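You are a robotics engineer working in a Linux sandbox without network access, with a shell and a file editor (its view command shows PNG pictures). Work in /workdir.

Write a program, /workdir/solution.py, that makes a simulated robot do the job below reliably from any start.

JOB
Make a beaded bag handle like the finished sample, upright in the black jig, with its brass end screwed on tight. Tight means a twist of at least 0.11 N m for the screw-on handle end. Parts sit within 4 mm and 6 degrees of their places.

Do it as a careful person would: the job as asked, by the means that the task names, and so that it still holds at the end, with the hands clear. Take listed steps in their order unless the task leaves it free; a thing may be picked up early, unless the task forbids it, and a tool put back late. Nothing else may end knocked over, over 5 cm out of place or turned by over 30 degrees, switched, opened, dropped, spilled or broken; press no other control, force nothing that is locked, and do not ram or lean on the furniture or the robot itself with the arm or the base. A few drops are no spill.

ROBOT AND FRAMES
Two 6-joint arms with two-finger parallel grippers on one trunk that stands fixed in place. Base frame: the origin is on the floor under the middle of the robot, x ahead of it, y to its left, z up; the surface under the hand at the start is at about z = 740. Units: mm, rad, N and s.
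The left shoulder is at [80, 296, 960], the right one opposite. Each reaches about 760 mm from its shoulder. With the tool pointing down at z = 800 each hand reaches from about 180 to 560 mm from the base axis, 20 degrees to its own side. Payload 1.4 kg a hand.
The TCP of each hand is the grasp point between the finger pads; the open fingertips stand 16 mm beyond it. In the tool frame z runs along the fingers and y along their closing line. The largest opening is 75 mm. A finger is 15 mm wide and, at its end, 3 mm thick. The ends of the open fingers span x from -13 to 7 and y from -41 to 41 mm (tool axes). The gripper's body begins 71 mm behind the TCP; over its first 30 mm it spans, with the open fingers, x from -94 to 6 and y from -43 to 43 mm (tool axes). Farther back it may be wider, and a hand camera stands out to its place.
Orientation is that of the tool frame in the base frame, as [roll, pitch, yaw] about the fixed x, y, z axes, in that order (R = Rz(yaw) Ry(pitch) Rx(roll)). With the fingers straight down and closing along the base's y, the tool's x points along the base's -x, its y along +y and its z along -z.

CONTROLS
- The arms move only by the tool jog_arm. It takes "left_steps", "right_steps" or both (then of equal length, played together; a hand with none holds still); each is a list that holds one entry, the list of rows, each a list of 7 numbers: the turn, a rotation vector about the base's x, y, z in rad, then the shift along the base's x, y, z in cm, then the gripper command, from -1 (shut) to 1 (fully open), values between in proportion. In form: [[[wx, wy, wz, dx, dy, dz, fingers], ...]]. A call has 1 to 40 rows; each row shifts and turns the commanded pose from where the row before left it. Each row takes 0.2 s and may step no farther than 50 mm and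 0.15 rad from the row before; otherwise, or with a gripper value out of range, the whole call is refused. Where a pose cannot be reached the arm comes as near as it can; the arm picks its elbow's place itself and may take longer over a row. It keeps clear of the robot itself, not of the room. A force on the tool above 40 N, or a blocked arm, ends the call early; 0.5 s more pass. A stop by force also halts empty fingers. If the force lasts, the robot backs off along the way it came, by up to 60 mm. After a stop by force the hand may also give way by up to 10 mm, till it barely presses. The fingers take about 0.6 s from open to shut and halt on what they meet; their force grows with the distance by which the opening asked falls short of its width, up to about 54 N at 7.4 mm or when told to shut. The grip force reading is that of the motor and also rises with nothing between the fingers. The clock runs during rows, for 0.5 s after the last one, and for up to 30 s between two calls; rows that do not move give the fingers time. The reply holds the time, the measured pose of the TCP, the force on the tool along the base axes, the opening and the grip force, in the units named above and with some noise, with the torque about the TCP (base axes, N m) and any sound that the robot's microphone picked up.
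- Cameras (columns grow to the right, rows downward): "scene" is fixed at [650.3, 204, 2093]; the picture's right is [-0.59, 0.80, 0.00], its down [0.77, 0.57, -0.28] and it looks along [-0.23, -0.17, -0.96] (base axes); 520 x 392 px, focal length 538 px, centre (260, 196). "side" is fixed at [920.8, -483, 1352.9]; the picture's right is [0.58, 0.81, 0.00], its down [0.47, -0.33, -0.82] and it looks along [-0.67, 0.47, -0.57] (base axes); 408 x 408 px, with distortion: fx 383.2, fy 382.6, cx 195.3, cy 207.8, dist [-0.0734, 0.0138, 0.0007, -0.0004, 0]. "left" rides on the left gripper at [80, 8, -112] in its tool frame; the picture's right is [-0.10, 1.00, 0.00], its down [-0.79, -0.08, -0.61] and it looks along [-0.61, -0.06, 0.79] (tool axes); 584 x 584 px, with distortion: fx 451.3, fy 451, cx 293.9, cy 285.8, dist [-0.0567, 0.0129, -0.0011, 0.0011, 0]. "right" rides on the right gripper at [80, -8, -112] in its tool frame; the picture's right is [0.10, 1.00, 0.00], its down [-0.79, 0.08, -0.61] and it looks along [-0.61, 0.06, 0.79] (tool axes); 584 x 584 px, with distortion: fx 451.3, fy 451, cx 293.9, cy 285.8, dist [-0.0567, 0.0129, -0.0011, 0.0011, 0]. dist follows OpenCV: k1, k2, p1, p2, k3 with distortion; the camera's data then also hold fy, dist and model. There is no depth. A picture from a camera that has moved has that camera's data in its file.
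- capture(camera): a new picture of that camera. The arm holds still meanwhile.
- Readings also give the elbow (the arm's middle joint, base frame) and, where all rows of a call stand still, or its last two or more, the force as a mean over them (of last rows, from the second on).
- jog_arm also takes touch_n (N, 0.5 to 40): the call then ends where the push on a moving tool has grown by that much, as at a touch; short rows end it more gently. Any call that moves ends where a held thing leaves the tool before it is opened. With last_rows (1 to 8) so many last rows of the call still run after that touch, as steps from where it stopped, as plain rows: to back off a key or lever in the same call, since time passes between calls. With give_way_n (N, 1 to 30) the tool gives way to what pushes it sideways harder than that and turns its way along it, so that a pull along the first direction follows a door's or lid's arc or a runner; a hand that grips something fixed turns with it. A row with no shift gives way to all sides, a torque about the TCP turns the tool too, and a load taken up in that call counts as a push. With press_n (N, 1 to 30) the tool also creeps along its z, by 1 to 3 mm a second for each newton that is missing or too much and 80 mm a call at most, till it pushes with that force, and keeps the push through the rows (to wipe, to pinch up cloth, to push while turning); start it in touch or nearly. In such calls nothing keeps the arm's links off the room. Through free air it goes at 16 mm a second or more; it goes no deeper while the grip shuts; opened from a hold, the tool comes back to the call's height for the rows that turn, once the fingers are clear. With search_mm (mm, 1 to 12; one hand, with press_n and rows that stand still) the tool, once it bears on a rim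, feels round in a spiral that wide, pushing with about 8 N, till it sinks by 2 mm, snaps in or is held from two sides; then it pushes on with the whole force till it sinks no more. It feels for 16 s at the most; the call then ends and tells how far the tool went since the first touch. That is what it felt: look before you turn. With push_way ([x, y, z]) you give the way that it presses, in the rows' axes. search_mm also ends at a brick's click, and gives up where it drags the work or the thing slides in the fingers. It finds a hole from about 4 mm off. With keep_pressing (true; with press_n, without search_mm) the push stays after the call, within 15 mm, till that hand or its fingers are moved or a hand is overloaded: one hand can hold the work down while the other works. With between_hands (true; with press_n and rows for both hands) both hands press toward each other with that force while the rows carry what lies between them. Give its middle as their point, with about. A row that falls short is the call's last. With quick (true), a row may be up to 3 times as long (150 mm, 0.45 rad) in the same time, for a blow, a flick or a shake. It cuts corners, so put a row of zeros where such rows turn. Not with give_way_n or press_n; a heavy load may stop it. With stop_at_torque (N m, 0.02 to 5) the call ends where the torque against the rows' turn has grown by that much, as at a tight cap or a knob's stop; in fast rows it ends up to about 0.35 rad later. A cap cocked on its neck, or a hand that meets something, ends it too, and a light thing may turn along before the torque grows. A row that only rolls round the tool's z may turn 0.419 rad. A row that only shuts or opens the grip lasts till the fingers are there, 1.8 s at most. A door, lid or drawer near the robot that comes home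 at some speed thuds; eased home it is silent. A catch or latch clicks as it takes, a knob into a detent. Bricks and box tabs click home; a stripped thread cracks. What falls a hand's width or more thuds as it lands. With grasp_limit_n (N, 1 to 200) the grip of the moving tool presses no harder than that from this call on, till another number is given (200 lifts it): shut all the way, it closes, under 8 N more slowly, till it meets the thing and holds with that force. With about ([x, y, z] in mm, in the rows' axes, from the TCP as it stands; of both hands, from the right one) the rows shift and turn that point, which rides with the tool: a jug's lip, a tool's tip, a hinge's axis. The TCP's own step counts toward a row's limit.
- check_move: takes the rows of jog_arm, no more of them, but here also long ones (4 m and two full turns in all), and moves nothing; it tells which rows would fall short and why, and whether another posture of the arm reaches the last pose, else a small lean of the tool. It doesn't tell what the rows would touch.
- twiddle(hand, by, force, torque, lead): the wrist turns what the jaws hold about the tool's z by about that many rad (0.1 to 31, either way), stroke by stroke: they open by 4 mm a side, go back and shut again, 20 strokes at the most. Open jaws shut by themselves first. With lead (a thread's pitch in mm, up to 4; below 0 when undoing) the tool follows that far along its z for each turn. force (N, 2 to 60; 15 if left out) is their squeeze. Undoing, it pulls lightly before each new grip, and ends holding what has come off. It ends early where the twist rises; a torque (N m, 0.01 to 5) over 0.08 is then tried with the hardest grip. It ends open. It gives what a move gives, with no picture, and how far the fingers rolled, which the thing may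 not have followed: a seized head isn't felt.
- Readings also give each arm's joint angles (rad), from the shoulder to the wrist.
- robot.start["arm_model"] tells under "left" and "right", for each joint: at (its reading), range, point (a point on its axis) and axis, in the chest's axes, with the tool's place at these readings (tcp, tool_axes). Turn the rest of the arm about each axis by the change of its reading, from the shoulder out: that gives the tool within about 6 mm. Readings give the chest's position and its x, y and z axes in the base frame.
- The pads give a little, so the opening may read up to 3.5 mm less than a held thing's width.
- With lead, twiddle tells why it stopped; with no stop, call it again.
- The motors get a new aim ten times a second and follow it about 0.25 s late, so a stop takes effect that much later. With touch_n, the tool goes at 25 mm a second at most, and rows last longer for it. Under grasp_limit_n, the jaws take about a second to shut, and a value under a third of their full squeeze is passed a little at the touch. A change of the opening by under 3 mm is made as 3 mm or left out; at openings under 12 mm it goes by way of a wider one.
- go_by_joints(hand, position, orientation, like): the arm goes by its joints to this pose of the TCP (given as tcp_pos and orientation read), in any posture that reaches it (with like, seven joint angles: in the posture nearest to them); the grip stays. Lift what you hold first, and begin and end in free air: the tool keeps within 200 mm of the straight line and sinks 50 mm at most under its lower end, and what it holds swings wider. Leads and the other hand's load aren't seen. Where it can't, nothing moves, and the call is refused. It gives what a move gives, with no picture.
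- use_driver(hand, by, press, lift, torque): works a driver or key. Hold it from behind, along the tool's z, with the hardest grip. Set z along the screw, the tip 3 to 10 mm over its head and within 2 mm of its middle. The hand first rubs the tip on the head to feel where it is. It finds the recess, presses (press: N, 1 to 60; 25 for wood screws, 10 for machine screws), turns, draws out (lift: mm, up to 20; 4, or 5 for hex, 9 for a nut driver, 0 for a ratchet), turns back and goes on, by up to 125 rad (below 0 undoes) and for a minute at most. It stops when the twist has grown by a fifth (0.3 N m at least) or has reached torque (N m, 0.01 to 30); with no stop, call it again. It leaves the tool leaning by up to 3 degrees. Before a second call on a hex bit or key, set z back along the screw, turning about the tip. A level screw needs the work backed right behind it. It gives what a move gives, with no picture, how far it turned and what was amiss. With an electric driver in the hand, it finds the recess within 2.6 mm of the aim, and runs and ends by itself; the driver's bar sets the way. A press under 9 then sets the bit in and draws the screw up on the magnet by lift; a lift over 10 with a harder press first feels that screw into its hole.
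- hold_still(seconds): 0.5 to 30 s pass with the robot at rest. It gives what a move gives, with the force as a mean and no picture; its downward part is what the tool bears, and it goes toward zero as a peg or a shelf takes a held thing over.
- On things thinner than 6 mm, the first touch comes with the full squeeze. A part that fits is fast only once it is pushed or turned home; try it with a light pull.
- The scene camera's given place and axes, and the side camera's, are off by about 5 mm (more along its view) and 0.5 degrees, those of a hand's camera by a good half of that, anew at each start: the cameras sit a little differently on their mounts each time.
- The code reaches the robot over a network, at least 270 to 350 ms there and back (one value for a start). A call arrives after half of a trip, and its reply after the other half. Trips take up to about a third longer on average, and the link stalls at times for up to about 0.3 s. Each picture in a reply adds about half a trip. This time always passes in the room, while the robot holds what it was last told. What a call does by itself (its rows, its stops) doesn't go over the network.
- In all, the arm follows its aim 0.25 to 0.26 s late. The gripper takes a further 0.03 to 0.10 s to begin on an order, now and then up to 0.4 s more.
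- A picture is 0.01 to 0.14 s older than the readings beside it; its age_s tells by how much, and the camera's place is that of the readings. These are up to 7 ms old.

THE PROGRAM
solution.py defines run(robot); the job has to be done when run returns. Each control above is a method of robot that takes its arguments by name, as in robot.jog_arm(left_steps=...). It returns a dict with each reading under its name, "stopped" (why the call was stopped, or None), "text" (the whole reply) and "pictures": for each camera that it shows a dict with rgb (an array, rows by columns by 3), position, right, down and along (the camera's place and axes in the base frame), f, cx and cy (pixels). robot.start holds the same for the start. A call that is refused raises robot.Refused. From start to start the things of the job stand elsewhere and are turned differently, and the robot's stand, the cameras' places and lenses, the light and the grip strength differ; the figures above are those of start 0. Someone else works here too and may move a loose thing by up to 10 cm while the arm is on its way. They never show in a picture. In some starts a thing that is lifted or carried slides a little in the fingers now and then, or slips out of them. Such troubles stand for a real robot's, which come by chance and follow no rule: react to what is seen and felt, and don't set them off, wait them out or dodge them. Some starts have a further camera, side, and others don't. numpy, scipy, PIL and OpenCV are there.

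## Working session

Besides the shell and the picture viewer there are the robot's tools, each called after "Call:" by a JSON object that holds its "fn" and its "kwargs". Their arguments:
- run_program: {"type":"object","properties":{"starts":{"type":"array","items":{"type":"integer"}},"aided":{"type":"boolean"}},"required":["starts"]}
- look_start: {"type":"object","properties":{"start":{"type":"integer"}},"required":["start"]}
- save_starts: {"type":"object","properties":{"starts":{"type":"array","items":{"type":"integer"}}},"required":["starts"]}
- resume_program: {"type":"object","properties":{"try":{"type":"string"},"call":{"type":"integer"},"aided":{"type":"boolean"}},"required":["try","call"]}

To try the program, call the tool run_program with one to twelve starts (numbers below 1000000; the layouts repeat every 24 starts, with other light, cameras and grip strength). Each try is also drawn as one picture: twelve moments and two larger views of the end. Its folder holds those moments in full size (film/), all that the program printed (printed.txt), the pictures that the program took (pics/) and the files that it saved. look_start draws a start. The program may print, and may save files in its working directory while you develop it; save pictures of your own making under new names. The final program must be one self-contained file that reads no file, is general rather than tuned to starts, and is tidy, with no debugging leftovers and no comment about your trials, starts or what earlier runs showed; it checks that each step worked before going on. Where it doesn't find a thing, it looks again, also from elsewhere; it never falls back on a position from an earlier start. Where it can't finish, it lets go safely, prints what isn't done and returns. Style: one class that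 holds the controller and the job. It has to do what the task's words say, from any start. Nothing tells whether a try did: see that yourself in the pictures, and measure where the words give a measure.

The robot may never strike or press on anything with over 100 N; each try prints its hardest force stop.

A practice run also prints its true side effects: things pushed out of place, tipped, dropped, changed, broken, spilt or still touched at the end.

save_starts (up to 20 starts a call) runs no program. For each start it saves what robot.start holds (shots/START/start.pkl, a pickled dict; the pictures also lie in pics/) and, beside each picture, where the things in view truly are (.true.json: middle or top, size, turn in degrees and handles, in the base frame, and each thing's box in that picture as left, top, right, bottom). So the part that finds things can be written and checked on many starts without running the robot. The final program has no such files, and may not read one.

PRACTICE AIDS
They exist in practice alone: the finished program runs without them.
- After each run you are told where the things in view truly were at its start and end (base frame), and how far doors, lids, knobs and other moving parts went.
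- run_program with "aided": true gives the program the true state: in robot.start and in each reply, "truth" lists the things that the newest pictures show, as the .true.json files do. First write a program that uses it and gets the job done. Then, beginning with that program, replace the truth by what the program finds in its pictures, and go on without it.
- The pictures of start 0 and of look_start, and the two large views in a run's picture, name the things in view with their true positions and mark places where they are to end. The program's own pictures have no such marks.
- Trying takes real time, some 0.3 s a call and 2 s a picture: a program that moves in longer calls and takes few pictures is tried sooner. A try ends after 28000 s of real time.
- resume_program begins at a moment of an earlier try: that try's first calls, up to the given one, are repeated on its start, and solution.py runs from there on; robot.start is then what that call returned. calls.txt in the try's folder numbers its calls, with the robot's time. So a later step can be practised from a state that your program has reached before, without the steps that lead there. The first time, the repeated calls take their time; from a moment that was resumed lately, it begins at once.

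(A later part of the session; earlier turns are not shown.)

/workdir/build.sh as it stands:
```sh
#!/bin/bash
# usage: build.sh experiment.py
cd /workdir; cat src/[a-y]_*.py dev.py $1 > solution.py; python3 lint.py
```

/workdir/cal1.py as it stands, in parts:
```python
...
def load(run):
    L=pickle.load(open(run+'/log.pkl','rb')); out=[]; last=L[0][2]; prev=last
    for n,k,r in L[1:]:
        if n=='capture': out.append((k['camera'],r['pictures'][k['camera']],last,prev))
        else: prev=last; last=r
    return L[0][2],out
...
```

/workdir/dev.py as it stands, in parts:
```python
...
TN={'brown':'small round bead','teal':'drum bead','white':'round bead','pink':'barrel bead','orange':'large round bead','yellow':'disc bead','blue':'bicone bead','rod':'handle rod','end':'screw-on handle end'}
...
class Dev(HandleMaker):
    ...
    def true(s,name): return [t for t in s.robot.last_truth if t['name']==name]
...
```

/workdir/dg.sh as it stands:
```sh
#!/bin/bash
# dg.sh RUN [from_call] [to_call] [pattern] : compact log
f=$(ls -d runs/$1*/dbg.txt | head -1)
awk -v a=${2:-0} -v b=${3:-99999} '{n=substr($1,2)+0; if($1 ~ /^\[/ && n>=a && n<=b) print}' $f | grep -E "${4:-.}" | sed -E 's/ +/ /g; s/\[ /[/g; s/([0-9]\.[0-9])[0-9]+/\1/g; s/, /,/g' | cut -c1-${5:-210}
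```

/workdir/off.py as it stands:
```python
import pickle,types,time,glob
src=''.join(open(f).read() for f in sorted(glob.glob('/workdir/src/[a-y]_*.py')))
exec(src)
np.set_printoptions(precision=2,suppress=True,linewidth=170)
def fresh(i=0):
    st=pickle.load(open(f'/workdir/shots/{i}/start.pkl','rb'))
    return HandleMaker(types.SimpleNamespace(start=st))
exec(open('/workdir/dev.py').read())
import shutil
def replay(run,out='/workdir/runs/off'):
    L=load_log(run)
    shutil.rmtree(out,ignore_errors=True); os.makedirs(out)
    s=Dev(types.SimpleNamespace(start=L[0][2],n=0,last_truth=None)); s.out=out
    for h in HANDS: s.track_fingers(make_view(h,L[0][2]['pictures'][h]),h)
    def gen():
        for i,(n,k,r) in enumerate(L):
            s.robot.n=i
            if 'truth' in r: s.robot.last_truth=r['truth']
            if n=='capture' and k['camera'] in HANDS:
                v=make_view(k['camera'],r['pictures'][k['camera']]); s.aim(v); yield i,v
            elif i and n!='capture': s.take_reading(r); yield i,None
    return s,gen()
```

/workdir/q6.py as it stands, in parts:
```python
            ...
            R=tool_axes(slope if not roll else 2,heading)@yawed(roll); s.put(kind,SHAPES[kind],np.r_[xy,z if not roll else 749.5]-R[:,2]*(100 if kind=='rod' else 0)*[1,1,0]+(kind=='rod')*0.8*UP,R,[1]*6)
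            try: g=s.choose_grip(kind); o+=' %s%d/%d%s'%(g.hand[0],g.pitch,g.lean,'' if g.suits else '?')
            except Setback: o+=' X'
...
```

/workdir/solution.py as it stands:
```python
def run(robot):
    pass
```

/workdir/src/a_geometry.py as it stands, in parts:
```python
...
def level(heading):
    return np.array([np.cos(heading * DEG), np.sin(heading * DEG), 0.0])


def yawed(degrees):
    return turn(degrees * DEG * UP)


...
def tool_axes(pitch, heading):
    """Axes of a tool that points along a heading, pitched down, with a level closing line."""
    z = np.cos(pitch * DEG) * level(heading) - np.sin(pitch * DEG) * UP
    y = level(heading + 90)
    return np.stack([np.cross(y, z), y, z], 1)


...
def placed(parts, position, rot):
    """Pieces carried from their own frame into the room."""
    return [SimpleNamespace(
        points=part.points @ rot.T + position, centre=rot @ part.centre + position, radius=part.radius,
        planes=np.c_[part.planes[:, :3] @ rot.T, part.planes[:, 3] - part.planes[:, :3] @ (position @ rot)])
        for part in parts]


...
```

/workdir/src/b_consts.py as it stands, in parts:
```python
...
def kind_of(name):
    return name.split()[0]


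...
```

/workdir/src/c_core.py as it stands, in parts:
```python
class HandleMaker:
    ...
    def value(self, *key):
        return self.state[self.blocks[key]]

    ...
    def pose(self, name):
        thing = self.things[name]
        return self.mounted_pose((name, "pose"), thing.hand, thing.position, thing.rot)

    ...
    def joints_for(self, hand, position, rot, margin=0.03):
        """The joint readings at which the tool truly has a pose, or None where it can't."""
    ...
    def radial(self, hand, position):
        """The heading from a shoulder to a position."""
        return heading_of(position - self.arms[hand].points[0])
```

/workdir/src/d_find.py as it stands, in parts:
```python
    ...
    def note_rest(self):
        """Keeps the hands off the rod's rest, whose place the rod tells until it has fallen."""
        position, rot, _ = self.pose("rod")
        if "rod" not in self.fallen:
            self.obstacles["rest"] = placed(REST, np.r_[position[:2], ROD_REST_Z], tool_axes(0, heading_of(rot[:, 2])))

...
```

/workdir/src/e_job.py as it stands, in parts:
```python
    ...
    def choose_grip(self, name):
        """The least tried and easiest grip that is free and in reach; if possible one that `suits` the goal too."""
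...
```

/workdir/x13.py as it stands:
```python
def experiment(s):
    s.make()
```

```bash
cd /workdir; cat > r8.py <<'EOF'
from off import *
import json,sys
INV={v:k for k,v in TN.items()}
def truth(i):
    T={}
    for f in glob.glob(f'/workdir/shots/{i}/pics/*.true.json'):
        j=json.load(open(f)); j=j if isinstance(j,list) else next(v for v in j.values() if isinstance(v,list))
        for t in j: T[(t['name'],tuple(np.round(t['centre'])))]=t
    return list(T.values())
for i in range(int(sys.argv[1]),int(sys.argv[2])):
  T=truth(i)
  for e4 in (-4,4):
    s=fresh(i); s.put('jig',JIG,[550,0,740.],np.eye(3),[1]*6); s.fixed.add('jig')
    for h in HANDS:
        s.value(h,'offset')[3]+=e4*DEG
        s.joints[h]=s.joints_for(h,np.array([330.0,300.0*SIDE[h],1000.0]),tool_axes(70,0))
    s.obstacles['sample']=placed(SAMPLE,np.array([810,-130,740.]),np.eye(3)); n=0
    for t in T:
        k=INV.get(t['name']); c=np.array(t['centre'],float)
        if k in BEADS: n+=1; s.put(f'{k} bead {n}',SHAPES[k],c,np.eye(3),[1]*6)
        if k=='end': s.put('end',END,np.r_[c[:2],740],yawed(t['yaw']+90),[1]*6)
        if k=='rod':
            R=tool_axes(0,t['yaw']-90)@yawed(ROD_ROLL)
            if R[1,2]<0: R=tool_axes(0,t['yaw']+90)@yawed(ROD_ROLL)
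            s.put('rod',ROD,c-107*R[:,2],R,[1]*6); s.note_rest()
    def pick(name):
        try:
            g=s.choose_grip(name); p=s.pose(name)[0]; sw=np.arccos(np.clip(g.axes[:,1]@level(s.radial(g.hand,p)+90),-1,1))/DEG
            return '%s%d/%d%s'%(g.hand[0],g.pitch,g.lean if name in('rod','end') else sw,'' if g.suits else '?')
        except Setback: return 'XXX'
    o=f'{i:2d} {e4:+d} rod '+(pick('rod') if 'rod' in s.things else '-')
    s.put('rod',ROD,[550,0,752.],np.eye(3),[1]*6); s.fixed.add('rod')
    o+=' end '+(pick('end') if 'end' in s.things else '-')+' | '+' '.join(pick(b) for b in list(s.things) if 'bead' in b and kind_of(b) not in('yellow','blue'))
    print(o,flush=True)
EOF
(timeout 560 python3 r8.py 0 12 > /tmp/a.txt 2>&1 & timeout 560 python3 r8.py 12 24 > /tmp/b.txt 2>&1; wait); cat /tmp/a.txt /tmp/b.txt
```

```text
 0 -4 rod r20/-10 end r46/0 | l49/0 l49/32 l49/2 l49/2 l49/1 l49/1 l49/26 l49/2 l49/0
 0 +4 rod r20/-10 end r46/0 | l49/0 l49/32 l49/2 l49/2 l49/1 l49/1 l49/26 l49/2 l49/0
 1 -4 rod r15/-15 end r46/90 | l49/0 l49/1 l49/2 l49/1 l49/3 l49/4 l49/1 l49/0 l49/3
 1 +4 rod r10/-10 end r46/90 | l49/0 l49/1 l49/2 l49/1 l49/3 l49/4 l49/1 l49/0 l49/3
 2 -4 rod r20/-10 end r46/0 | l49/4 l49/4 l49/2 l49/4 l49/2 l49/2 l49/1 l49/0 l49/1
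 2 +4 rod r20/-10 end r46/0 | l49/4 l49/4 l49/2 l49/4 l49/2 l49/2 l49/1 l49/0 l49/1
 3 -4 rod r20/-10 end r46/0 | l49/2 l49/1 l49/3 l49/4 l49/1 l49/3 l49/0 l49/4 l49/4
 3 +4 rod r20/-10 end r46/0 | l49/2 l49/1 l49/3 l49/4 l49/1 l49/3 l49/0 l49/4 l49/4
 4 -4 rod r20/-10 end r46/0 | l49/3 l49/1 l49/4 l49/3 l49/4 l49/0 l49/0 l49/0 l49/2
 4 +4 rod r20/-10 end r46/0 | l49/3 l49/1 l49/4 l49/3 l49/4 l49/0 l49/0 l49/0 l49/2
 5 -4 rod r20/-10 end r46/0 | l49/2 l49/3 l49/1 l49/1 l49/2 l49/3 l49/4 l49/2 l49/0
 5 +4 rod r20/-10 end r46/0 | l49/2 l49/3 l49/1 l49/1 l49/2 l49/3 l49/4 l49/2 l49/0
 6 -4 rod r20/-10 end r46/0 | l49/3 l49/27 l49/0 l49/4 l49/1 l49/2 l49/2 l49/2 l49/4
 6 +4 rod r20/-10 end r46/0 | l49/3 l49/27 l49/0 l49/4 l49/1 l49/2 l49/2 l49/2 l49/4
 7 -4 rod r20/-10 end r46/0 | l49/3 l49/0 l49/0 l49/1 l49/3 l49/0 l49/0 l49/3 l49/0
 7 +4 rod r20/-10 end r46/0 | l49/3 l49/0 l49/0 l49/1 l49/3 l49/0 l49/0 l49/3 l49/0
 8 -4 rod r20/-10 end r43/0 | l49/2 l49/1 l49/3 l49/0 l49/4 l49/0 l49/3 l49/1 l49/0
 8 +4 rod r20/-10 end r43/0 | l49/2 l49/1 l49/3 l49/0 l49/4 l49/0 l49/3 l49/1 l49/0
 9 -4 rod r20/-10 end r46/0 | l49/2 l49/2 l49/3 l49/2 l49/2 l49/0 l49/0 l49/2 l49/3
 9 +4 rod r20/-10 end r46/0 | l49/2 l49/2 l49/3 l49/2 l49/2 l49/0 l49/0 l49/2 l49/3
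10 -4 rod r20/-10 end r46/0 | l49/2 l49/0 l49/3 l49/1 l49/0 l49/1 l49/0 l49/4 l49/2
10 +4 rod r20/-10 end r46/0 | l49/2 l49/0 l49/3 l49/1 l49/0 l49/1 l49/0 l49/4 l49/2
11 -4 rod r20/-10 end r46/0 | l49/4 l49/0 l49/3 l49/0 l49/1 l49/3 l49/3 l49/2 l49/3
11 +4 rod r20/-10 end r46/0 | l49/4 l49/0 l49/3 l49/0 l49/1 l49/3 l49/3 l49/2 l49/3
12 -4 rod r20/-10 end r46/0 | l49/2 l49/1 l49/2 l49/0 l49/3 l49/0 l49/4 l49/1 l49/0
12 +4 rod r20/-10 end r46/0 | l49/2 l49/1 l49/2 l49/0 l49/3 l49/0 l49/4 l49/1 l49/0
13 -4 rod r20/-10 end r46/0 | l49/0 l49/3 l49/4 l49/1 l49/1 l49/3 l49/4 l49/2 l49/4
13 +4 rod r20/-10 end r46/0 | l49/0 l49/3 l49/4 l49/1 l49/1 l49/3 l49/4 l49/2 l49/4
14 -4 rod r20/-10 end r46/0 | l49/0 l49/1 l49/3 l49/0 l49/2 l49/2 l49/3 l49/3 l49/3
14 +4 rod r20/-10 end r46/0 | l49/0 l49/1 l49/3 l49/0 l49/2 l49/2 l49/3 l49/3 l49/3
15 -4 rod r20/-10 end r46/0 | l49/3 l49/4 l49/1 l49/1 l49/2 l49/1 l49/3 l49/1 l49/1
15 +4 rod r20/-10 end r46/0 | l49/3 l49/4 l49/1 l49/1 l49/2 l49/1 l49/3 l49/1 l49/1
16 -4 rod r20/-10 end r43/0 | l49/2 l49/4 l49/1 l49/2 l49/2 l49/3 l49/4 l49/2 l49/0
16 +4 rod r20/-10 end r43/0 | l49/2 l49/4 l49/1 l49/2 l49/2 l49/3 l49/4 l49/2 l49/0
17 -4 rod r20/-10 end r46/0 | l49/0 l49/3 l49/2 l49/3 l49/4 l49/2 l49/0 l49/2 l49/0
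17 +4 rod r20/-10 end r46/0 | l49/0 l49/3 l49/2 l49/3 l49/4 l49/2 l49/0 l49/2 l49/0
18 -4 rod r20/-10 end r46/0 | l49/0 l49/3 l49/3 l49/0 l49/0 l49/3 l49/3 l49/3 l49/3
18 +4 rod r20/-10 end r46/0 | l49/0 l49/3 l49/3 l49/0 l49/0 l49/3 l49/3 l49/3 l49/3
19 -4 rod r20/10 end r46/90 | l49/3 l49/3 l49/2 l49/1 l49/1 l49/1 l49/2 l49/2 l49/1
19 +4 rod r20/10 end r46/90 | l49/3 l49/3 l49/2 l49/1 l49/1 l49/1 l49/2 l49/2 l49/1
20 -4 rod r20/-10 end r46/0 | l49/1 l49/4 l49/3 l49/3 l49/2 l49/4 l49/2 l49/4 l49/3
20 +4 rod r20/-10 end r46/0 | l49/1 l49/4 l49/3 l49/3 l49/2 l49/4 l49/2 l49/4 l49/3
21 -4 rod r20/-10 end r46/0 | l49/0 l49/1 l49/3 l49/10 l49/1 l49/1 l49/1 l49/2 l49/4
21 +4 rod r20/-10 end r46/0 | l49/0 l49/1 l49/3 l49/10 l49/1 l49/1 l49/1 l49/2 l49/4
22 -4 rod r20/-10 end r46/0 | l49/2 l49/4 l49/1 l49/0 l49/2 l49/1 l49/2 l49/0 l49/1
22 +4 rod r20/-10 end r46/0 | l49/2 l49/4 l49/1 l49/0 l49/2 l49/1 l49/2 l49/0 l49/1
23 -4 rod r-5/-15? end r37/0 | l49/2 l49/0 l49/3 l49/0 l49/4 l49/4 l49/3 l49/4 l49/0
23 +4 rod r-5/-15? end r37/0 | l49/2 l49/0 l49/3 l49/0 l49/4 l49/4 l49/3 l49/4 l49/0
```

```bash
cd /workdir && cp -r src src_bak_ctx8b && ./build.sh x13.py && python3 -c "import solution"
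```

```text
lint done
```

Call:
{"fn": "run_program", "kwargs": {"starts": [1030,1032,1031,1014,23,19], "aided": true}}

```text
start 1030: the program ran to its end; ended at 1319 s after 669 calls; force stops 0; side effects: none; picture: runs/044_start1030/film.png
truly, at the start (base frame, mm): handle rod middle [369.0, -276.0, 766.0], turned -162.0 degrees; small round bead middle [426.0, 147.0, 759.0], turned -123.0 degrees; drum bead middle [436.0, 272.0, 757.0], turned -123.0 degrees; round bead middle [446.0, 68.0, 760.0], turned -123.0 degrees; barrel bead middle [345.0, 134.0, 760.0], turned -123.0 degrees; large round bead middle [506.0, 160.0, 763.0], turned -123.0 degrees; barrel bead middle [486.0, 239.0, 760.0], turned -123.0 degrees; round bead middle [405.0, 226.0, 760.0], turned -123.0 degrees; drum bead middle [396.0, 101.0, 757.0], turned -123.0 degrees; small round bead middle [536.0, 206.0, 759.0], turned -123.0 degrees; screw-on handle end middle [530.0, -222.0, 759.0], turned -117.0 degrees; rod rest middle [366.0, -269.0, 755.0], turned -72.0 degrees; disc bead middle [375.0, 180.0, 755.0], turned -123.0 degrees; bead board middle [441.0, 170.0, 748.0], turned -123.0 degrees; bicone bead middle [456.0, 193.0, 760.0], turned -123.0 degrees
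truly, at the end (base frame, mm): handle rod middle [550.0, 0.0, 859.0], turned 88.0 degrees; small round bead middle [549.0, -1.0, 793.0], turned -149.0 degrees; drum bead middle [549.0, -1.0, 809.0], turned -151.0 degrees; round bead middle [549.0, 0.0, 912.0], turned -129.0 degrees; barrel bead middle [549.0, -1.0, 892.0], turned -130.0 degrees; large round bead middle [549.0, 0.0, 870.0], turned -145.0 degrees; barrel bead middle [550.0, -1.0, 847.0], turned -147.0 degrees; round bead middle [550.0, -1.0, 827.0], turned -147.0 degrees; drum bead middle [549.0, 0.0, 930.0], turned -131.0 degrees; small round bead middle [550.0, 0.0, 946.0], turned -149.0 degrees; screw-on handle end middle [550.0, 0.0, 975.0], turned -138.0 degrees; rod rest middle [365.0, -269.0, 755.0], turned -72.0 degrees; disc bead middle [375.0, 180.0, 755.0], turned -123.0 degrees; bicone bead middle [455.0, 193.0, 760.0], turned -123.0 degrees; bead board middle [440.0, 170.0, 748.0], turned -123.0 degrees
Done: brown, teal, white, pink, orange, pink, white, teal, brown, and the brass end tight with 0.24 N m.

start 1032: the program ran to its end; ended at 1319 s after 648 calls; force stops 0; side effects: none; picture: runs/044_start1032/film.png
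truly, at the start (base frame, mm): handle rod middle [501.0, -250.0, 766.0], turned -158.0 degrees; small round bead middle [406.0, 242.0, 759.0], turned -75.0 degrees; drum bead middle [320.0, 334.0, 757.0], turned -75.0 degrees; round bead middle [478.0, 204.0, 760.0], turned -75.0 degrees; barrel bead middle [362.0, 174.0, 760.0], turned -75.0 degrees; large round bead middle [450.0, 311.0, 763.0], turned -75.0 degrees; barrel bead middle [378.0, 349.0, 760.0], turned -75.0 degrees; round bead middle [334.0, 281.0, 760.0], turned -75.0 degrees; drum bead middle [420.0, 189.0, 757.0], turned -75.0 degrees; small round bead middle [436.0, 364.0, 759.0], turned -75.0 degrees; screw-on handle end middle [587.0, -98.0, 759.0], turned -88.0 degrees; disc bead middle [348.0, 227.0, 755.0], turned -75.0 degrees; bicone bead middle [392.0, 296.0, 760.0], turned -75.0 degrees; bead board middle [399.0, 269.0, 748.0], turned -75.0 degrees; rod rest middle [497.0, -243.0, 755.0], turned -68.0 degrees
truly, at the end (base frame, mm): handle rod middle [550.0, -1.0, 859.0], turned 89.0 degrees; small round bead middle [550.0, -1.0, 946.0], turned -105.0 degrees; drum bead middle [550.0, -1.0, 930.0], turned -150.0 degrees; round bead middle [550.0, 0.0, 827.0], turned -104.0 degrees; barrel bead middle [550.0, -1.0, 847.0], turned -90.0 degrees; large round bead middle [550.0, -1.0, 870.0], turned -109.0 degrees; barrel bead middle [550.0, -1.0, 892.0], turned -120.0 degrees; round bead middle [550.0, -1.0, 912.0], turned -82.0 degrees; drum bead middle [550.0, 0.0, 809.0], turned -83.0 degrees; small round bead middle [550.0, 0.0, 793.0], turned -119.0 degrees; screw-on handle end middle [550.0, -1.0, 975.0], turned -147.0 degrees; bicone bead middle [392.0, 296.0, 760.0], turned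 -75.0 degrees; disc bead middle [348.0, 227.0, 755.0], turned -75.0 degrees; bead board middle [399.0, 269.0, 748.0], turned -75.0 degrees; rod rest middle [496.0, -244.0, 755.0], turned -68.0 degrees
Done: brown, teal, white, pink, orange, pink, white, teal, brown, and the brass end tight with 0.22 N m.

start 1031: the program ran to its end; ended at 1120 s after 583 calls; force stops 0; side effects: none; picture: runs/044_start1031/film.png
truly, at the start (base frame, mm): handle rod middle [597.0, -324.0, 766.0], turned 144.0 degrees; small round bead middle [484.0, 246.0, 759.0], turned -124.0 degrees; drum bead middle [495.0, 371.0, 757.0], turned -124.0 degrees; round bead middle [503.0, 167.0, 760.0], turned -124.0 degrees; barrel bead middle [403.0, 234.0, 760.0], turned -124.0 degrees; large round bead middle [564.0, 259.0, 763.0], turned -124.0 degrees; barrel bead middle [545.0, 338.0, 760.0], turned -124.0 degrees; round bead middle [464.0, 325.0, 760.0], turned -124.0 degrees; drum bead middle [453.0, 200.0, 757.0], turned -124.0 degrees; small round bead middle [595.0, 305.0, 759.0], turned -124.0 degrees; screw-on handle end middle [733.0, -99.0, 759.0], turned -70.0 degrees; disc bead middle [434.0, 279.0, 755.0], turned -124.0 degrees; bicone bead middle [514.0, 292.0, 760.0], turned -124.0 degrees; bead board middle [499.0, 269.0, 748.0], turned -124.0 degrees
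truly, at the end (base frame, mm): handle rod middle [550.0, 0.0, 859.0], turned 90.0 degrees; small round bead middle [550.0, 0.0, 793.0], turned -146.0 degrees; drum bead middle [550.0, 0.0, 809.0], turned -166.0 degrees; round bead middle [550.0, 0.0, 912.0], turned -137.0 degrees; barrel bead middle [550.0, 0.0, 847.0], turned -148.0 degrees; large round bead middle [549.0, 0.0, 869.0], turned -154.0 degrees; barrel bead middle [550.0, 0.0, 892.0], turned -154.0 degrees; round bead middle [550.0, 0.0, 827.0], turned -154.0 degrees; drum bead middle [550.0, 0.0, 930.0], turned -144.0 degrees; small round bead middle [550.0, 0.0, 946.0], turned -143.0 degrees; screw-on handle end middle [696.0, -83.0, 747.0], turned -140.0 degrees; disc bead middle [433.0, 280.0, 755.0], turned -124.0 degrees; bicone bead middle [514.0, 292.0, 760.0], turned -124.0 degrees; bead board middle [498.0, 269.0, 748.0], turned -124.0 degrees; rod rest middle [601.0, -319.0, 755.0], turned -126.0 degrees
Not done: screwing the end on tight, the last check (found no free grip on the end).

start 1014: the program ran to its end; ended at 1232 s after 617 calls; force stops 0; side effects: none; picture: runs/044_start1014/film.png
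truly, at the start (base frame, mm): handle rod middle [436.0, -269.0, 766.0], turned 170.0 degrees; small round bead middle [429.0, 140.0, 759.0], turned -55.0 degrees; drum bead middle [316.0, 195.0, 757.0], turned -55.0 degrees; round bead middle [510.0, 130.0, 760.0], turned -55.0 degrees; barrel bead middle [412.0, 61.0, 760.0], turned -55.0 degrees; large round bead middle [446.0, 220.0, 763.0], turned -55.0 degrees; barrel bead middle [365.0, 230.0, 760.0], turned -55.0 degrees; round bead middle [348.0, 150.0, 760.0], turned -55.0 degrees; drum bead middle [461.0, 96.0, 757.0], turned -55.0 degrees; small round bead middle [414.0, 265.0, 759.0], turned -55.0 degrees; screw-on handle end middle [545.0, -252.0, 759.0], turned -102.0 degrees; rod rest middle [437.0, -261.0, 755.0], turned -100.0 degrees; disc bead middle [380.0, 106.0, 755.0], turned -55.0 degrees; bead board middle [413.0, 163.0, 748.0], turned -55.0 degrees; bicone bead middle [397.0, 185.0, 760.0], turned -55.0 degrees
truly, at the end (base frame, mm): handle rod middle [550.0, 0.0, 859.0], turned 88.0 degrees; small round bead middle [550.0, 0.0, 793.0], turned -57.0 degrees; drum bead middle [550.0, 0.0, 930.0], turned -51.0 degrees; round bead middle [550.0, 0.0, 912.0], turned -70.0 degrees; barrel bead middle [549.0, 0.0, 847.0], turned -59.0 degrees; large round bead middle [550.0, 0.0, 870.0], turned -78.0 degrees; barrel bead middle [550.0, 0.0, 892.0], turned -80.0 degrees; round bead middle [550.0, -1.0, 827.0], turned -61.0 degrees; drum bead middle [550.0, 0.0, 809.0], turned -58.0 degrees; small round bead middle [549.0, 0.0, 946.0], turned -84.0 degrees; screw-on handle end middle [550.0, 0.0, 975.0], turned -154.0 degrees; bicone bead middle [397.0, 185.0, 760.0], turned -55.0 degrees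; rod rest middle [438.0, -261.0, 755.0], turned -101.0 degrees; bead board middle [413.0, 163.0, 748.0], turned -55.0 degrees; disc bead middle [380.0, 106.0, 755.0], turned -55.0 degrees
Done: brown, teal, white, pink, orange, pink, white, teal, brown, and the brass end tight with 0.23 N m.

start 23: the program ran to its end; ended at 1330 s after 700 calls; force stops 0; side effects: none; picture: runs/044_start23/film.png
truly, at the start (base frame, mm): handle rod middle [597.0, -324.0, 766.0], turned 144.0 degrees; small round bead middle [484.0, 246.0, 759.0], turned -124.0 degrees; drum bead middle [495.0, 371.0, 757.0], turned -124.0 degrees; round bead middle [503.0, 167.0, 760.0], turned -124.0 degrees; barrel bead middle [403.0, 234.0, 760.0], turned -124.0 degrees; large round bead middle [564.0, 259.0, 763.0], turned -124.0 degrees; barrel bead middle [545.0, 338.0, 760.0], turned -124.0 degrees; round bead middle [464.0, 325.0, 760.0], turned -124.0 degrees; drum bead middle [453.0, 200.0, 757.0], turned -124.0 degrees; small round bead middle [595.0, 305.0, 759.0], turned -124.0 degrees; screw-on handle end middle [733.0, -99.0, 759.0], turned -70.0 degrees; disc bead middle [434.0, 279.0, 755.0], turned -124.0 degrees; rod rest middle [600.0, -318.0, 755.0], turned -126.0 degrees; bicone bead middle [514.0, 292.0, 760.0], turned -124.0 degrees
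truly, at the end (base frame, mm): handle rod middle [550.0, -1.0, 859.0], turned 88.0 degrees; small round bead middle [550.0, 0.0, 793.0], turned -146.0 degrees; drum bead middle [550.0, 0.0, 809.0], turned -165.0 degrees; round bead middle [550.0, -1.0, 912.0], turned -138.0 degrees; barrel bead middle [550.0, 0.0, 847.0], turned -155.0 degrees; large round bead middle [550.0, 0.0, 870.0], turned -152.0 degrees; barrel bead middle [550.0, -1.0, 892.0], turned -143.0 degrees; round bead middle [550.0, 0.0, 827.0], turned -151.0 degrees; drum bead middle [550.0, -1.0, 930.0], turned -146.0 degrees; small round bead middle [550.0, -1.0, 946.0], turned -152.0 degrees; screw-on handle end middle [550.0, -1.0, 975.0], turned -110.0 degrees; disc bead middle [434.0, 279.0, 755.0], turned -124.0 degrees; bicone bead middle [514.0, 292.0, 760.0], turned -124.0 degrees; bead board middle [499.0, 269.0, 748.0], turned -124.0 degrees; rod rest middle [601.0, -319.0, 755.0], turned -126.0 degrees
Done: brown, teal, white, pink, orange, pink, white, teal, brown, and the brass end tight with 0.25 N m.

start 19: the program ran to its end; ended at 1217 s after 640 calls; force stops 0; side effects: none; picture: runs/044_start19/film.png
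truly, at the start (base frame, mm): handle rod middle [413.0, -289.0, 766.0], turned -140.0 degrees; small round bead middle [421.0, 213.0, 759.0], turned -115.0 degrees; drum bead middle [415.0, 338.0, 757.0], turned -115.0 degrees; round bead middle [452.0, 137.0, 760.0], turned -115.0 degrees; barrel bead middle [344.0, 189.0, 760.0], turned -115.0 degrees; large round bead middle [499.0, 237.0, 763.0], turned -115.0 degrees; barrel bead middle [469.0, 312.0, 760.0], turned -115.0 degrees; round bead middle [391.0, 288.0, 760.0], turned -115.0 degrees; drum bead middle [398.0, 163.0, 757.0], turned -115.0 degrees; small round bead middle [523.0, 286.0, 759.0], turned -115.0 degrees; screw-on handle end middle [662.0, -126.0, 759.0], turned -122.0 degrees; rod rest middle [408.0, -284.0, 755.0], turned -50.0 degrees; disc bead middle [367.0, 239.0, 755.0], turned -115.0 degrees; bicone bead middle [445.0, 263.0, 760.0], turned -115.0 degrees; bead board middle [433.0, 238.0, 748.0], turned -115.0 degrees
truly, at the end (base frame, mm): handle rod middle [550.0, 0.0, 859.0], turned 88.0 degrees; small round bead middle [550.0, 0.0, 793.0], turned -149.0 degrees; drum bead middle [551.0, 0.0, 930.0], turned -162.0 degrees; round bead middle [551.0, 0.0, 912.0], turned -132.0 degrees; barrel bead middle [551.0, 0.0, 892.0], turned -131.0 degrees; large round bead middle [551.0, 0.0, 870.0], turned -145.0 degrees; barrel bead middle [550.0, -1.0, 847.0], turned -150.0 degrees; round bead middle [551.0, 0.0, 827.0], turned -149.0 degrees; drum bead middle [551.0, 0.0, 809.0], turned -125.0 degrees; small round bead middle [551.0, 0.0, 946.0], turned -150.0 degrees; screw-on handle end middle [550.0, 0.0, 975.0], turned 118.0 degrees; disc bead middle [367.0, 239.0, 755.0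], turned -115.0 degrees; rod rest middle [408.0, -284.0, 755.0], turned -50.0 degrees; bicone bead middle [445.0, 263.0, 760.0], turned -115.0 degrees; bead board middle [433.0, 238.0, 748.0], turned -115.0 degrees
Done: brown, teal, white, pink, orange, pink, white, teal, brown, and the brass end tight with 0.25 N m.
```

```bash
cd /workdir; grep -H "SETBACK" runs/044_*/dbg.txt | cut -c6-150; n=$(grep -m1 "FETCH end" runs/044_start1031/dbg.txt | tr -d '[' | cut -d']' -f1); ./dg.sh 044_start1031 $n $((n+40)) "jog|GRIP|SETB|GAUGE|track .* end|FORGET|TRUTH" 200 | grep -v TRUTH | head -48; grep -E "GRIP end" runs/04[04]_*/dbg.txt | cut -c6-100 | head -20
```

```text
044_start1031/dbg.txt:[51] SETBACK the rod had to be laid down anew
044_start1031/dbg.txt:[483] SETBACK the right arm was stopped on its way: stopped in row 7 (right hand): the held thing left the tool; the comman
044_start1031/dbg.txt:[490] SETBACK the brass end is not on the rod
044_start1031/dbg.txt:[507] SETBACK found no free grip on the end
044_start1031/dbg.txt:[519] SETBACK found no free grip on the end
044_start1031/dbg.txt:[531] SETBACK found no free grip on the end
044_start1031/dbg.txt:[543] SETBACK found no free grip on the end
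044_start1031/dbg.txt:[555] SETBACK found no free grip on the end
044_start1031/dbg.txt:[567] SETBACK found no free grip on the end
044_start23/dbg.txt:[51] SETBACK the rod had to be laid down anew
[451] jog left n=3 [0. 0. 0.] -> [502.5 31.3 971.8] pitch 37.0 head -31.7 F [0.9,-1.4,0.1] T [-0.0,-0.0,-0.0] w 75.0 0.0 
[452] jog left n=11 [-117.6 50.8 -24.1] -> [390.1 81.5 943.9] pitch 82.1 head -32.2 F [0.4,0.8,0.1] T [-0.0,-0.0,-0.0] w 75.0 0.2 
[454] jog left n=8 [126.7 -6.4 -23.6] -> [513.8 75.2 922.8] pitch 74.6 head -25.7 F [-2.1,0.0,0.1] T [0.0,0.0,0.0] w 75.0 0.2 
[456] jog left n=12 [-245.2 12.3 51.6] -> [272.3 85.4 969.7] pitch 89.4 head -44.0 F [0.2,-0.9,0.3] T [0.0,0.0,0.0] w 75.0 0.2 
[458] jog right n=13 [-29.1 -37.7 -51.7] -> [398.5 -203.7 963.8] pitch 90.6 head 13.9 F [-3.9,-2.4,-2.4] T [0.0,-0.0,0.0] w 74.8 0.0 
[460] jog left n=10 [129.4 115.6 -5.5] -> [400.0 205.5 967.9 ] pitch 89.8 head -13.9 F [-0.5,-0.1,-0.5] T [0.0,-0.0,-0.0] w 75.0 0.0 
[462] jog right n=8 [106.0 -3.7 -41.5 ] -> [500.1 -206.1 920.8] pitch 74.0 head 11.1 F [-0.1,-0.9,0.0] T [-0.0,0.0,0.0] w 74.8 0.1 
[464] jog right n=10 [129.9 22.0 -88.5] -> [633.4 -185.9 831.4] pitch 57.9 head 40.8 F [-5.4,-0.1,0.1] T [0.0,-0.0,-0.0] w 74.8 0.2 
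[465] track right end 0.9 (0.9 n=127) px [-2.2 0.7] pos [738.3 -105.3 739.7] d [1.9 -0.0 -0.1] z [0.0 0.1] yaw 19.1
[466] jog left n=8 [-68.8 90.5 30.0] -> [330.7 299.2 1000.7 ] pitch 70.1 head -0.3 F [1.0,-0.1,0.7] T [-0.0,-0.0,0.0] w 75.0 0.0 
[467] jog right n=8 [-25.5 54.2 5.7 ] -> [607.5 -134.5 832.3 ] pitch 57.6 head 16.0 F [1.8,1.1,-0.5] T [0.0,0.0,0.0] w 74.8 0.0 
[468] track right end 0.5 (0.5 n=129) px [4.7 0.5] pos [740.0 -102.6 737.8] d [1.5 3.0 -1.7] z [0.6 0.4] yaw 19.1
[469] jog left n=2 [-0.9 0.9 -0.6] -> [329.5 300.5 1000.5] pitch 70.1 head 0.2 F [0.6,0.5,0.2] T [0.0,0.0,-0.0] w 75.0 0.0 
[469] GRIP end right pitch 34 lean 0 cost 7 suits True t 0.1
[470] jog right n=3 [0. 0. 0.] -> [606.8 -132.7 831.1] pitch 57.8 head 16.4 F [0.8,0.7,-1.0] T [0.0,0.0,0.0] w 41.6 0.2 
[471] jog right n=9 [126.5 26.4 -8.7] -> [733.4 -103.2 825.4] pitch 35.0 head 19.1 F [-1.9,-0.4,-0.7] T [-0.0,0.0,-0.0] w 41.6 0.1 
[472] track right end 0.9 (0.9 n=162) px [-4.2 0.5] pos [739.2 -103.0 738.1] d [-0.8 -0.4 0.3] z [0.3 0.2] yaw 19.5
[473] jog right n=6 [-2.2 -3.6 -28.2] -> [730.2 -106.9 792.8] pitch 35.0 head 19.6 F [1.1,0.3,0.0] T [0.0,0.0,-0.0] w 41.6 0.1 {'touch_n': 15} 
[474] track right end 0.9 (0.9 n=189) px [-1.1 2.3] pos [739.0 -103.1 738.2] d [-0.2 -0.0 0.1 ] z [0.3 0.2] yaw 19.6
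[475] jog right n=2 [1.9 3.1 -7.5] -> [734.8 -106.3 790.9] pitch 34.2 head 19.6 F [-3.4,-0.8,1.0] T [-0.0,0.0,0.0] w 41.6 0.2 {'touch_n': 15} 
[476] track right end 0.9 (0.9 n=195) px [-0.0 -2.5] pos [738.9 -103.1 738.2] d [-0.0 -0.0 -0.0] z [0.2 0.1] yaw 19.6
[477] jog right n=2 [-3.7 0.7 -20.4] -> [731.6 -107.6 771.5] pitch 34.4 head 19.0 F [1.1,0.0,0.9] T [-0.0,0.0,-0.0] w 41.6 0.0 {'touch_n': 15} 
[478] jog right n=2 [0.8 2.0 1.9] -> [731.2 -105.7 771.6] pitch 34.4 head 19.1 F [-1.7,-2.2,0.8] T [0.0,-0.0,0.0] w 41.6 0.0 {'touch_n': 12} 
[479] jog right n=3 [0. 0. 0.] -> [732.6 -105.1 771.9] pitch 33.9 head 19.0 F [-1.4,-0.7,1.2] T [0.0,-0.0,0.0] w 23.2 35.3 {'grasp_limit_n': 40} 
[480] jog right n=7 [1.7 0.4 23.0] -> [729.3 -105.5 780.1] pitch 35.1 head 19.1 F [0.9,0.9,-0.8] T [-0.0,0.0,0.0] w 23.2 34.7 
[481] jog right n=6 [0.8 0.2 52.1] -> [731.7 -104.9 832.0] pitch 34.7 head 19.0 F [0.7,0.2,-1.0] T [0.0,0.0,0.0] w 23.2 35.0 
[482] jog left n=13 [98.9 -135.1 7.5] -> [426.5 165.3 1007.3] pitch 52.2 head -54.1 F [-1.0,0.3,-0.6] T [0.0,0.0,0.0] w 75.0 0.1 
[483] jog right n=25 [-183.6 98.7 190.0] -> [742.4 -101.2 938.8] pitch 25.8 head 19.1 F [0.5,0.1,-0.2] T [0.0,0.0,-0.0] w 0.0 27.0 stopped in row 7 (right hand): the held thing left the tool; the comm
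[483] FORGET end
[483] SETBACK the right arm was stopped on its way: stopped in row 7 (right hand): the held thing left the tool; the commanded pose is now the measured one
[485] jog right n=3 [0. 0. 0.] -> [742.3 -101.1 939.0] pitch 25.7 head 19.2 F [-0.4,-0.9,0.1] T [0.0,-0.0,0.0] w 43.6 0.1 
[486] track left end 0.0 (0.0 n=117) px [0. 0.] pos [557.2 -1.2 958.8] d [0. 0. 0.] z [0. 0.] yaw 19.9
[487] jog right n=25 [-301.9 40.2 87.4] -> [440.5 -60.2 1035.0] pitch 40.1 head 30.8 F [-0.1,0.0,1.2] T [-0.0,0.0,-0.0] w 43.6 0.1 
[488] track right end 0.0 (0.0 n=134) px [0. 0.] pos [557.2 -1.2 958.8] d [0. 0. 0.] z [0. 0.] yaw 19.9
[489] jog right n=10 [57.4 -56.7 2.6] -> [497.3 -114.6 1034.4] pitch 40.1 head 66.1 F [-0.3,-0.2,-0.7] T [-0.0,0.0,-0.0] w 43.6 0.1 
[490] track right end 0.0 (0.2 n=128) px [0. 0.] pos [557.2 -1.2 958.8] d [0. 0. 0.] z [0. 0.] yaw 19.9
[490] FORGET end
[490] SETBACK the brass end is not on the rod
040_start1027/dbg.txt:[416] GRIP end right pitch 43 lean 90 cost 5 suits True t 0.0
040_start1028/dbg.txt:[422] GRIP end right pitch 46 lean 0 cost -6 suits True t 0.0
040_start1030/dbg.txt:[422] GRIP end right pitch 46 lean 0 cost -9 suits True t 0.0
040_start1033/dbg.txt:[430] GRIP end right pitch 46 lean 90 cost 4 suits True t 0.0
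040_start1034/dbg.txt:[440] GRIP end right pitch 46 lean 0 cost -6 suits True t 0.0
044_start1014/dbg.txt:[407] GRIP end right pitch 46 lean 0 cost -17 suits True t 0.0
044_start1030/dbg.txt:[440] GRIP end right pitch 46 lean 0 cost -9 suits True t 0.0
044_start1031/dbg.txt:[469] GRIP end right pitch 34 lean 0 cost 7 suits True t 0.1
044_start1032/dbg.txt:[432] GRIP end right pitch 46 lean 0 cost -0 suits True t 0.0
044_start19/dbg.txt:[411] GRIP end right pitch 46 lean 90 cost 2 suits True t 0.0
044_start23/dbg.txt:[474] GRIP end right pitch 34 lean 0 cost 7 suits True t 0.0
```

```bash
cd /workdir; ls; wc -l src/*.py; cat release.sh
```

```text
__pycache__
beadfit.py
build.sh
c1.py
c2.pkl
c2.py
c3.py
cal1.py
cal2.py
dev.py
dg.sh
e1.py
e2.py
e3.py
e4.py
ed.py
endpics.py
exbase.py
fing.py
gam.py
geo0.py
jig.py
jigbench.pkl
jigcams.pkl
kin.py
lag.py
lag2.py
lag3.py
last.sh
lint.py
m1.pkl
m1.py
m2.py
mont.py
off.py
p1.pkl
p1.py
p10.py
p2.py
p3.py
p4.py
p5.py
p6.py
p7.py
p8.py
p9.py
pics
prof.py
q1.py
q2.py
q3.py
q4.py
q5.py
q6.py
r1.py
r2.py
r3.py
r4.py
r5.py
r6.py
r7.py
r7a.py
r8.py
release.sh
release_ctx8a.py
runs
sample_views.pkl
scan_views.pkl
sh2.py
shots
show.py
solution.py
src
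src_bak_ctx4
src_bak_ctx5
src_bak_ctx6_mid
src_bak_ctx7
src_bak_ctx8
src_bak_ctx8b
src_v1
start0
stubs.py
t.py
t1.py
t2.py
t3.py
t4.py
t5.py
t6.py
t7.py
tell.py
tr.py
v
vis.py
x1.py
x10.py
x11.py
x12.py
x13.py
x14.py
x15.py
x16.py
x17.py
x18.py
x2.py
x20.py
x3.py
x4.py
x5.py
x6.py
x7.py
x8.py
x9.py
  375 src/a_geometry.py
  150 src/a_geometry_colours.py
   81 src/b_consts.py
  401 src/c_core.py
  226 src/d_find.py
  430 src/e_job.py
    4 src/z_run.py
 1667 total
#!/bin/bash
cd /workdir; cat src/[a-z]_*.py > solution.py; python3 lint.py -u
```

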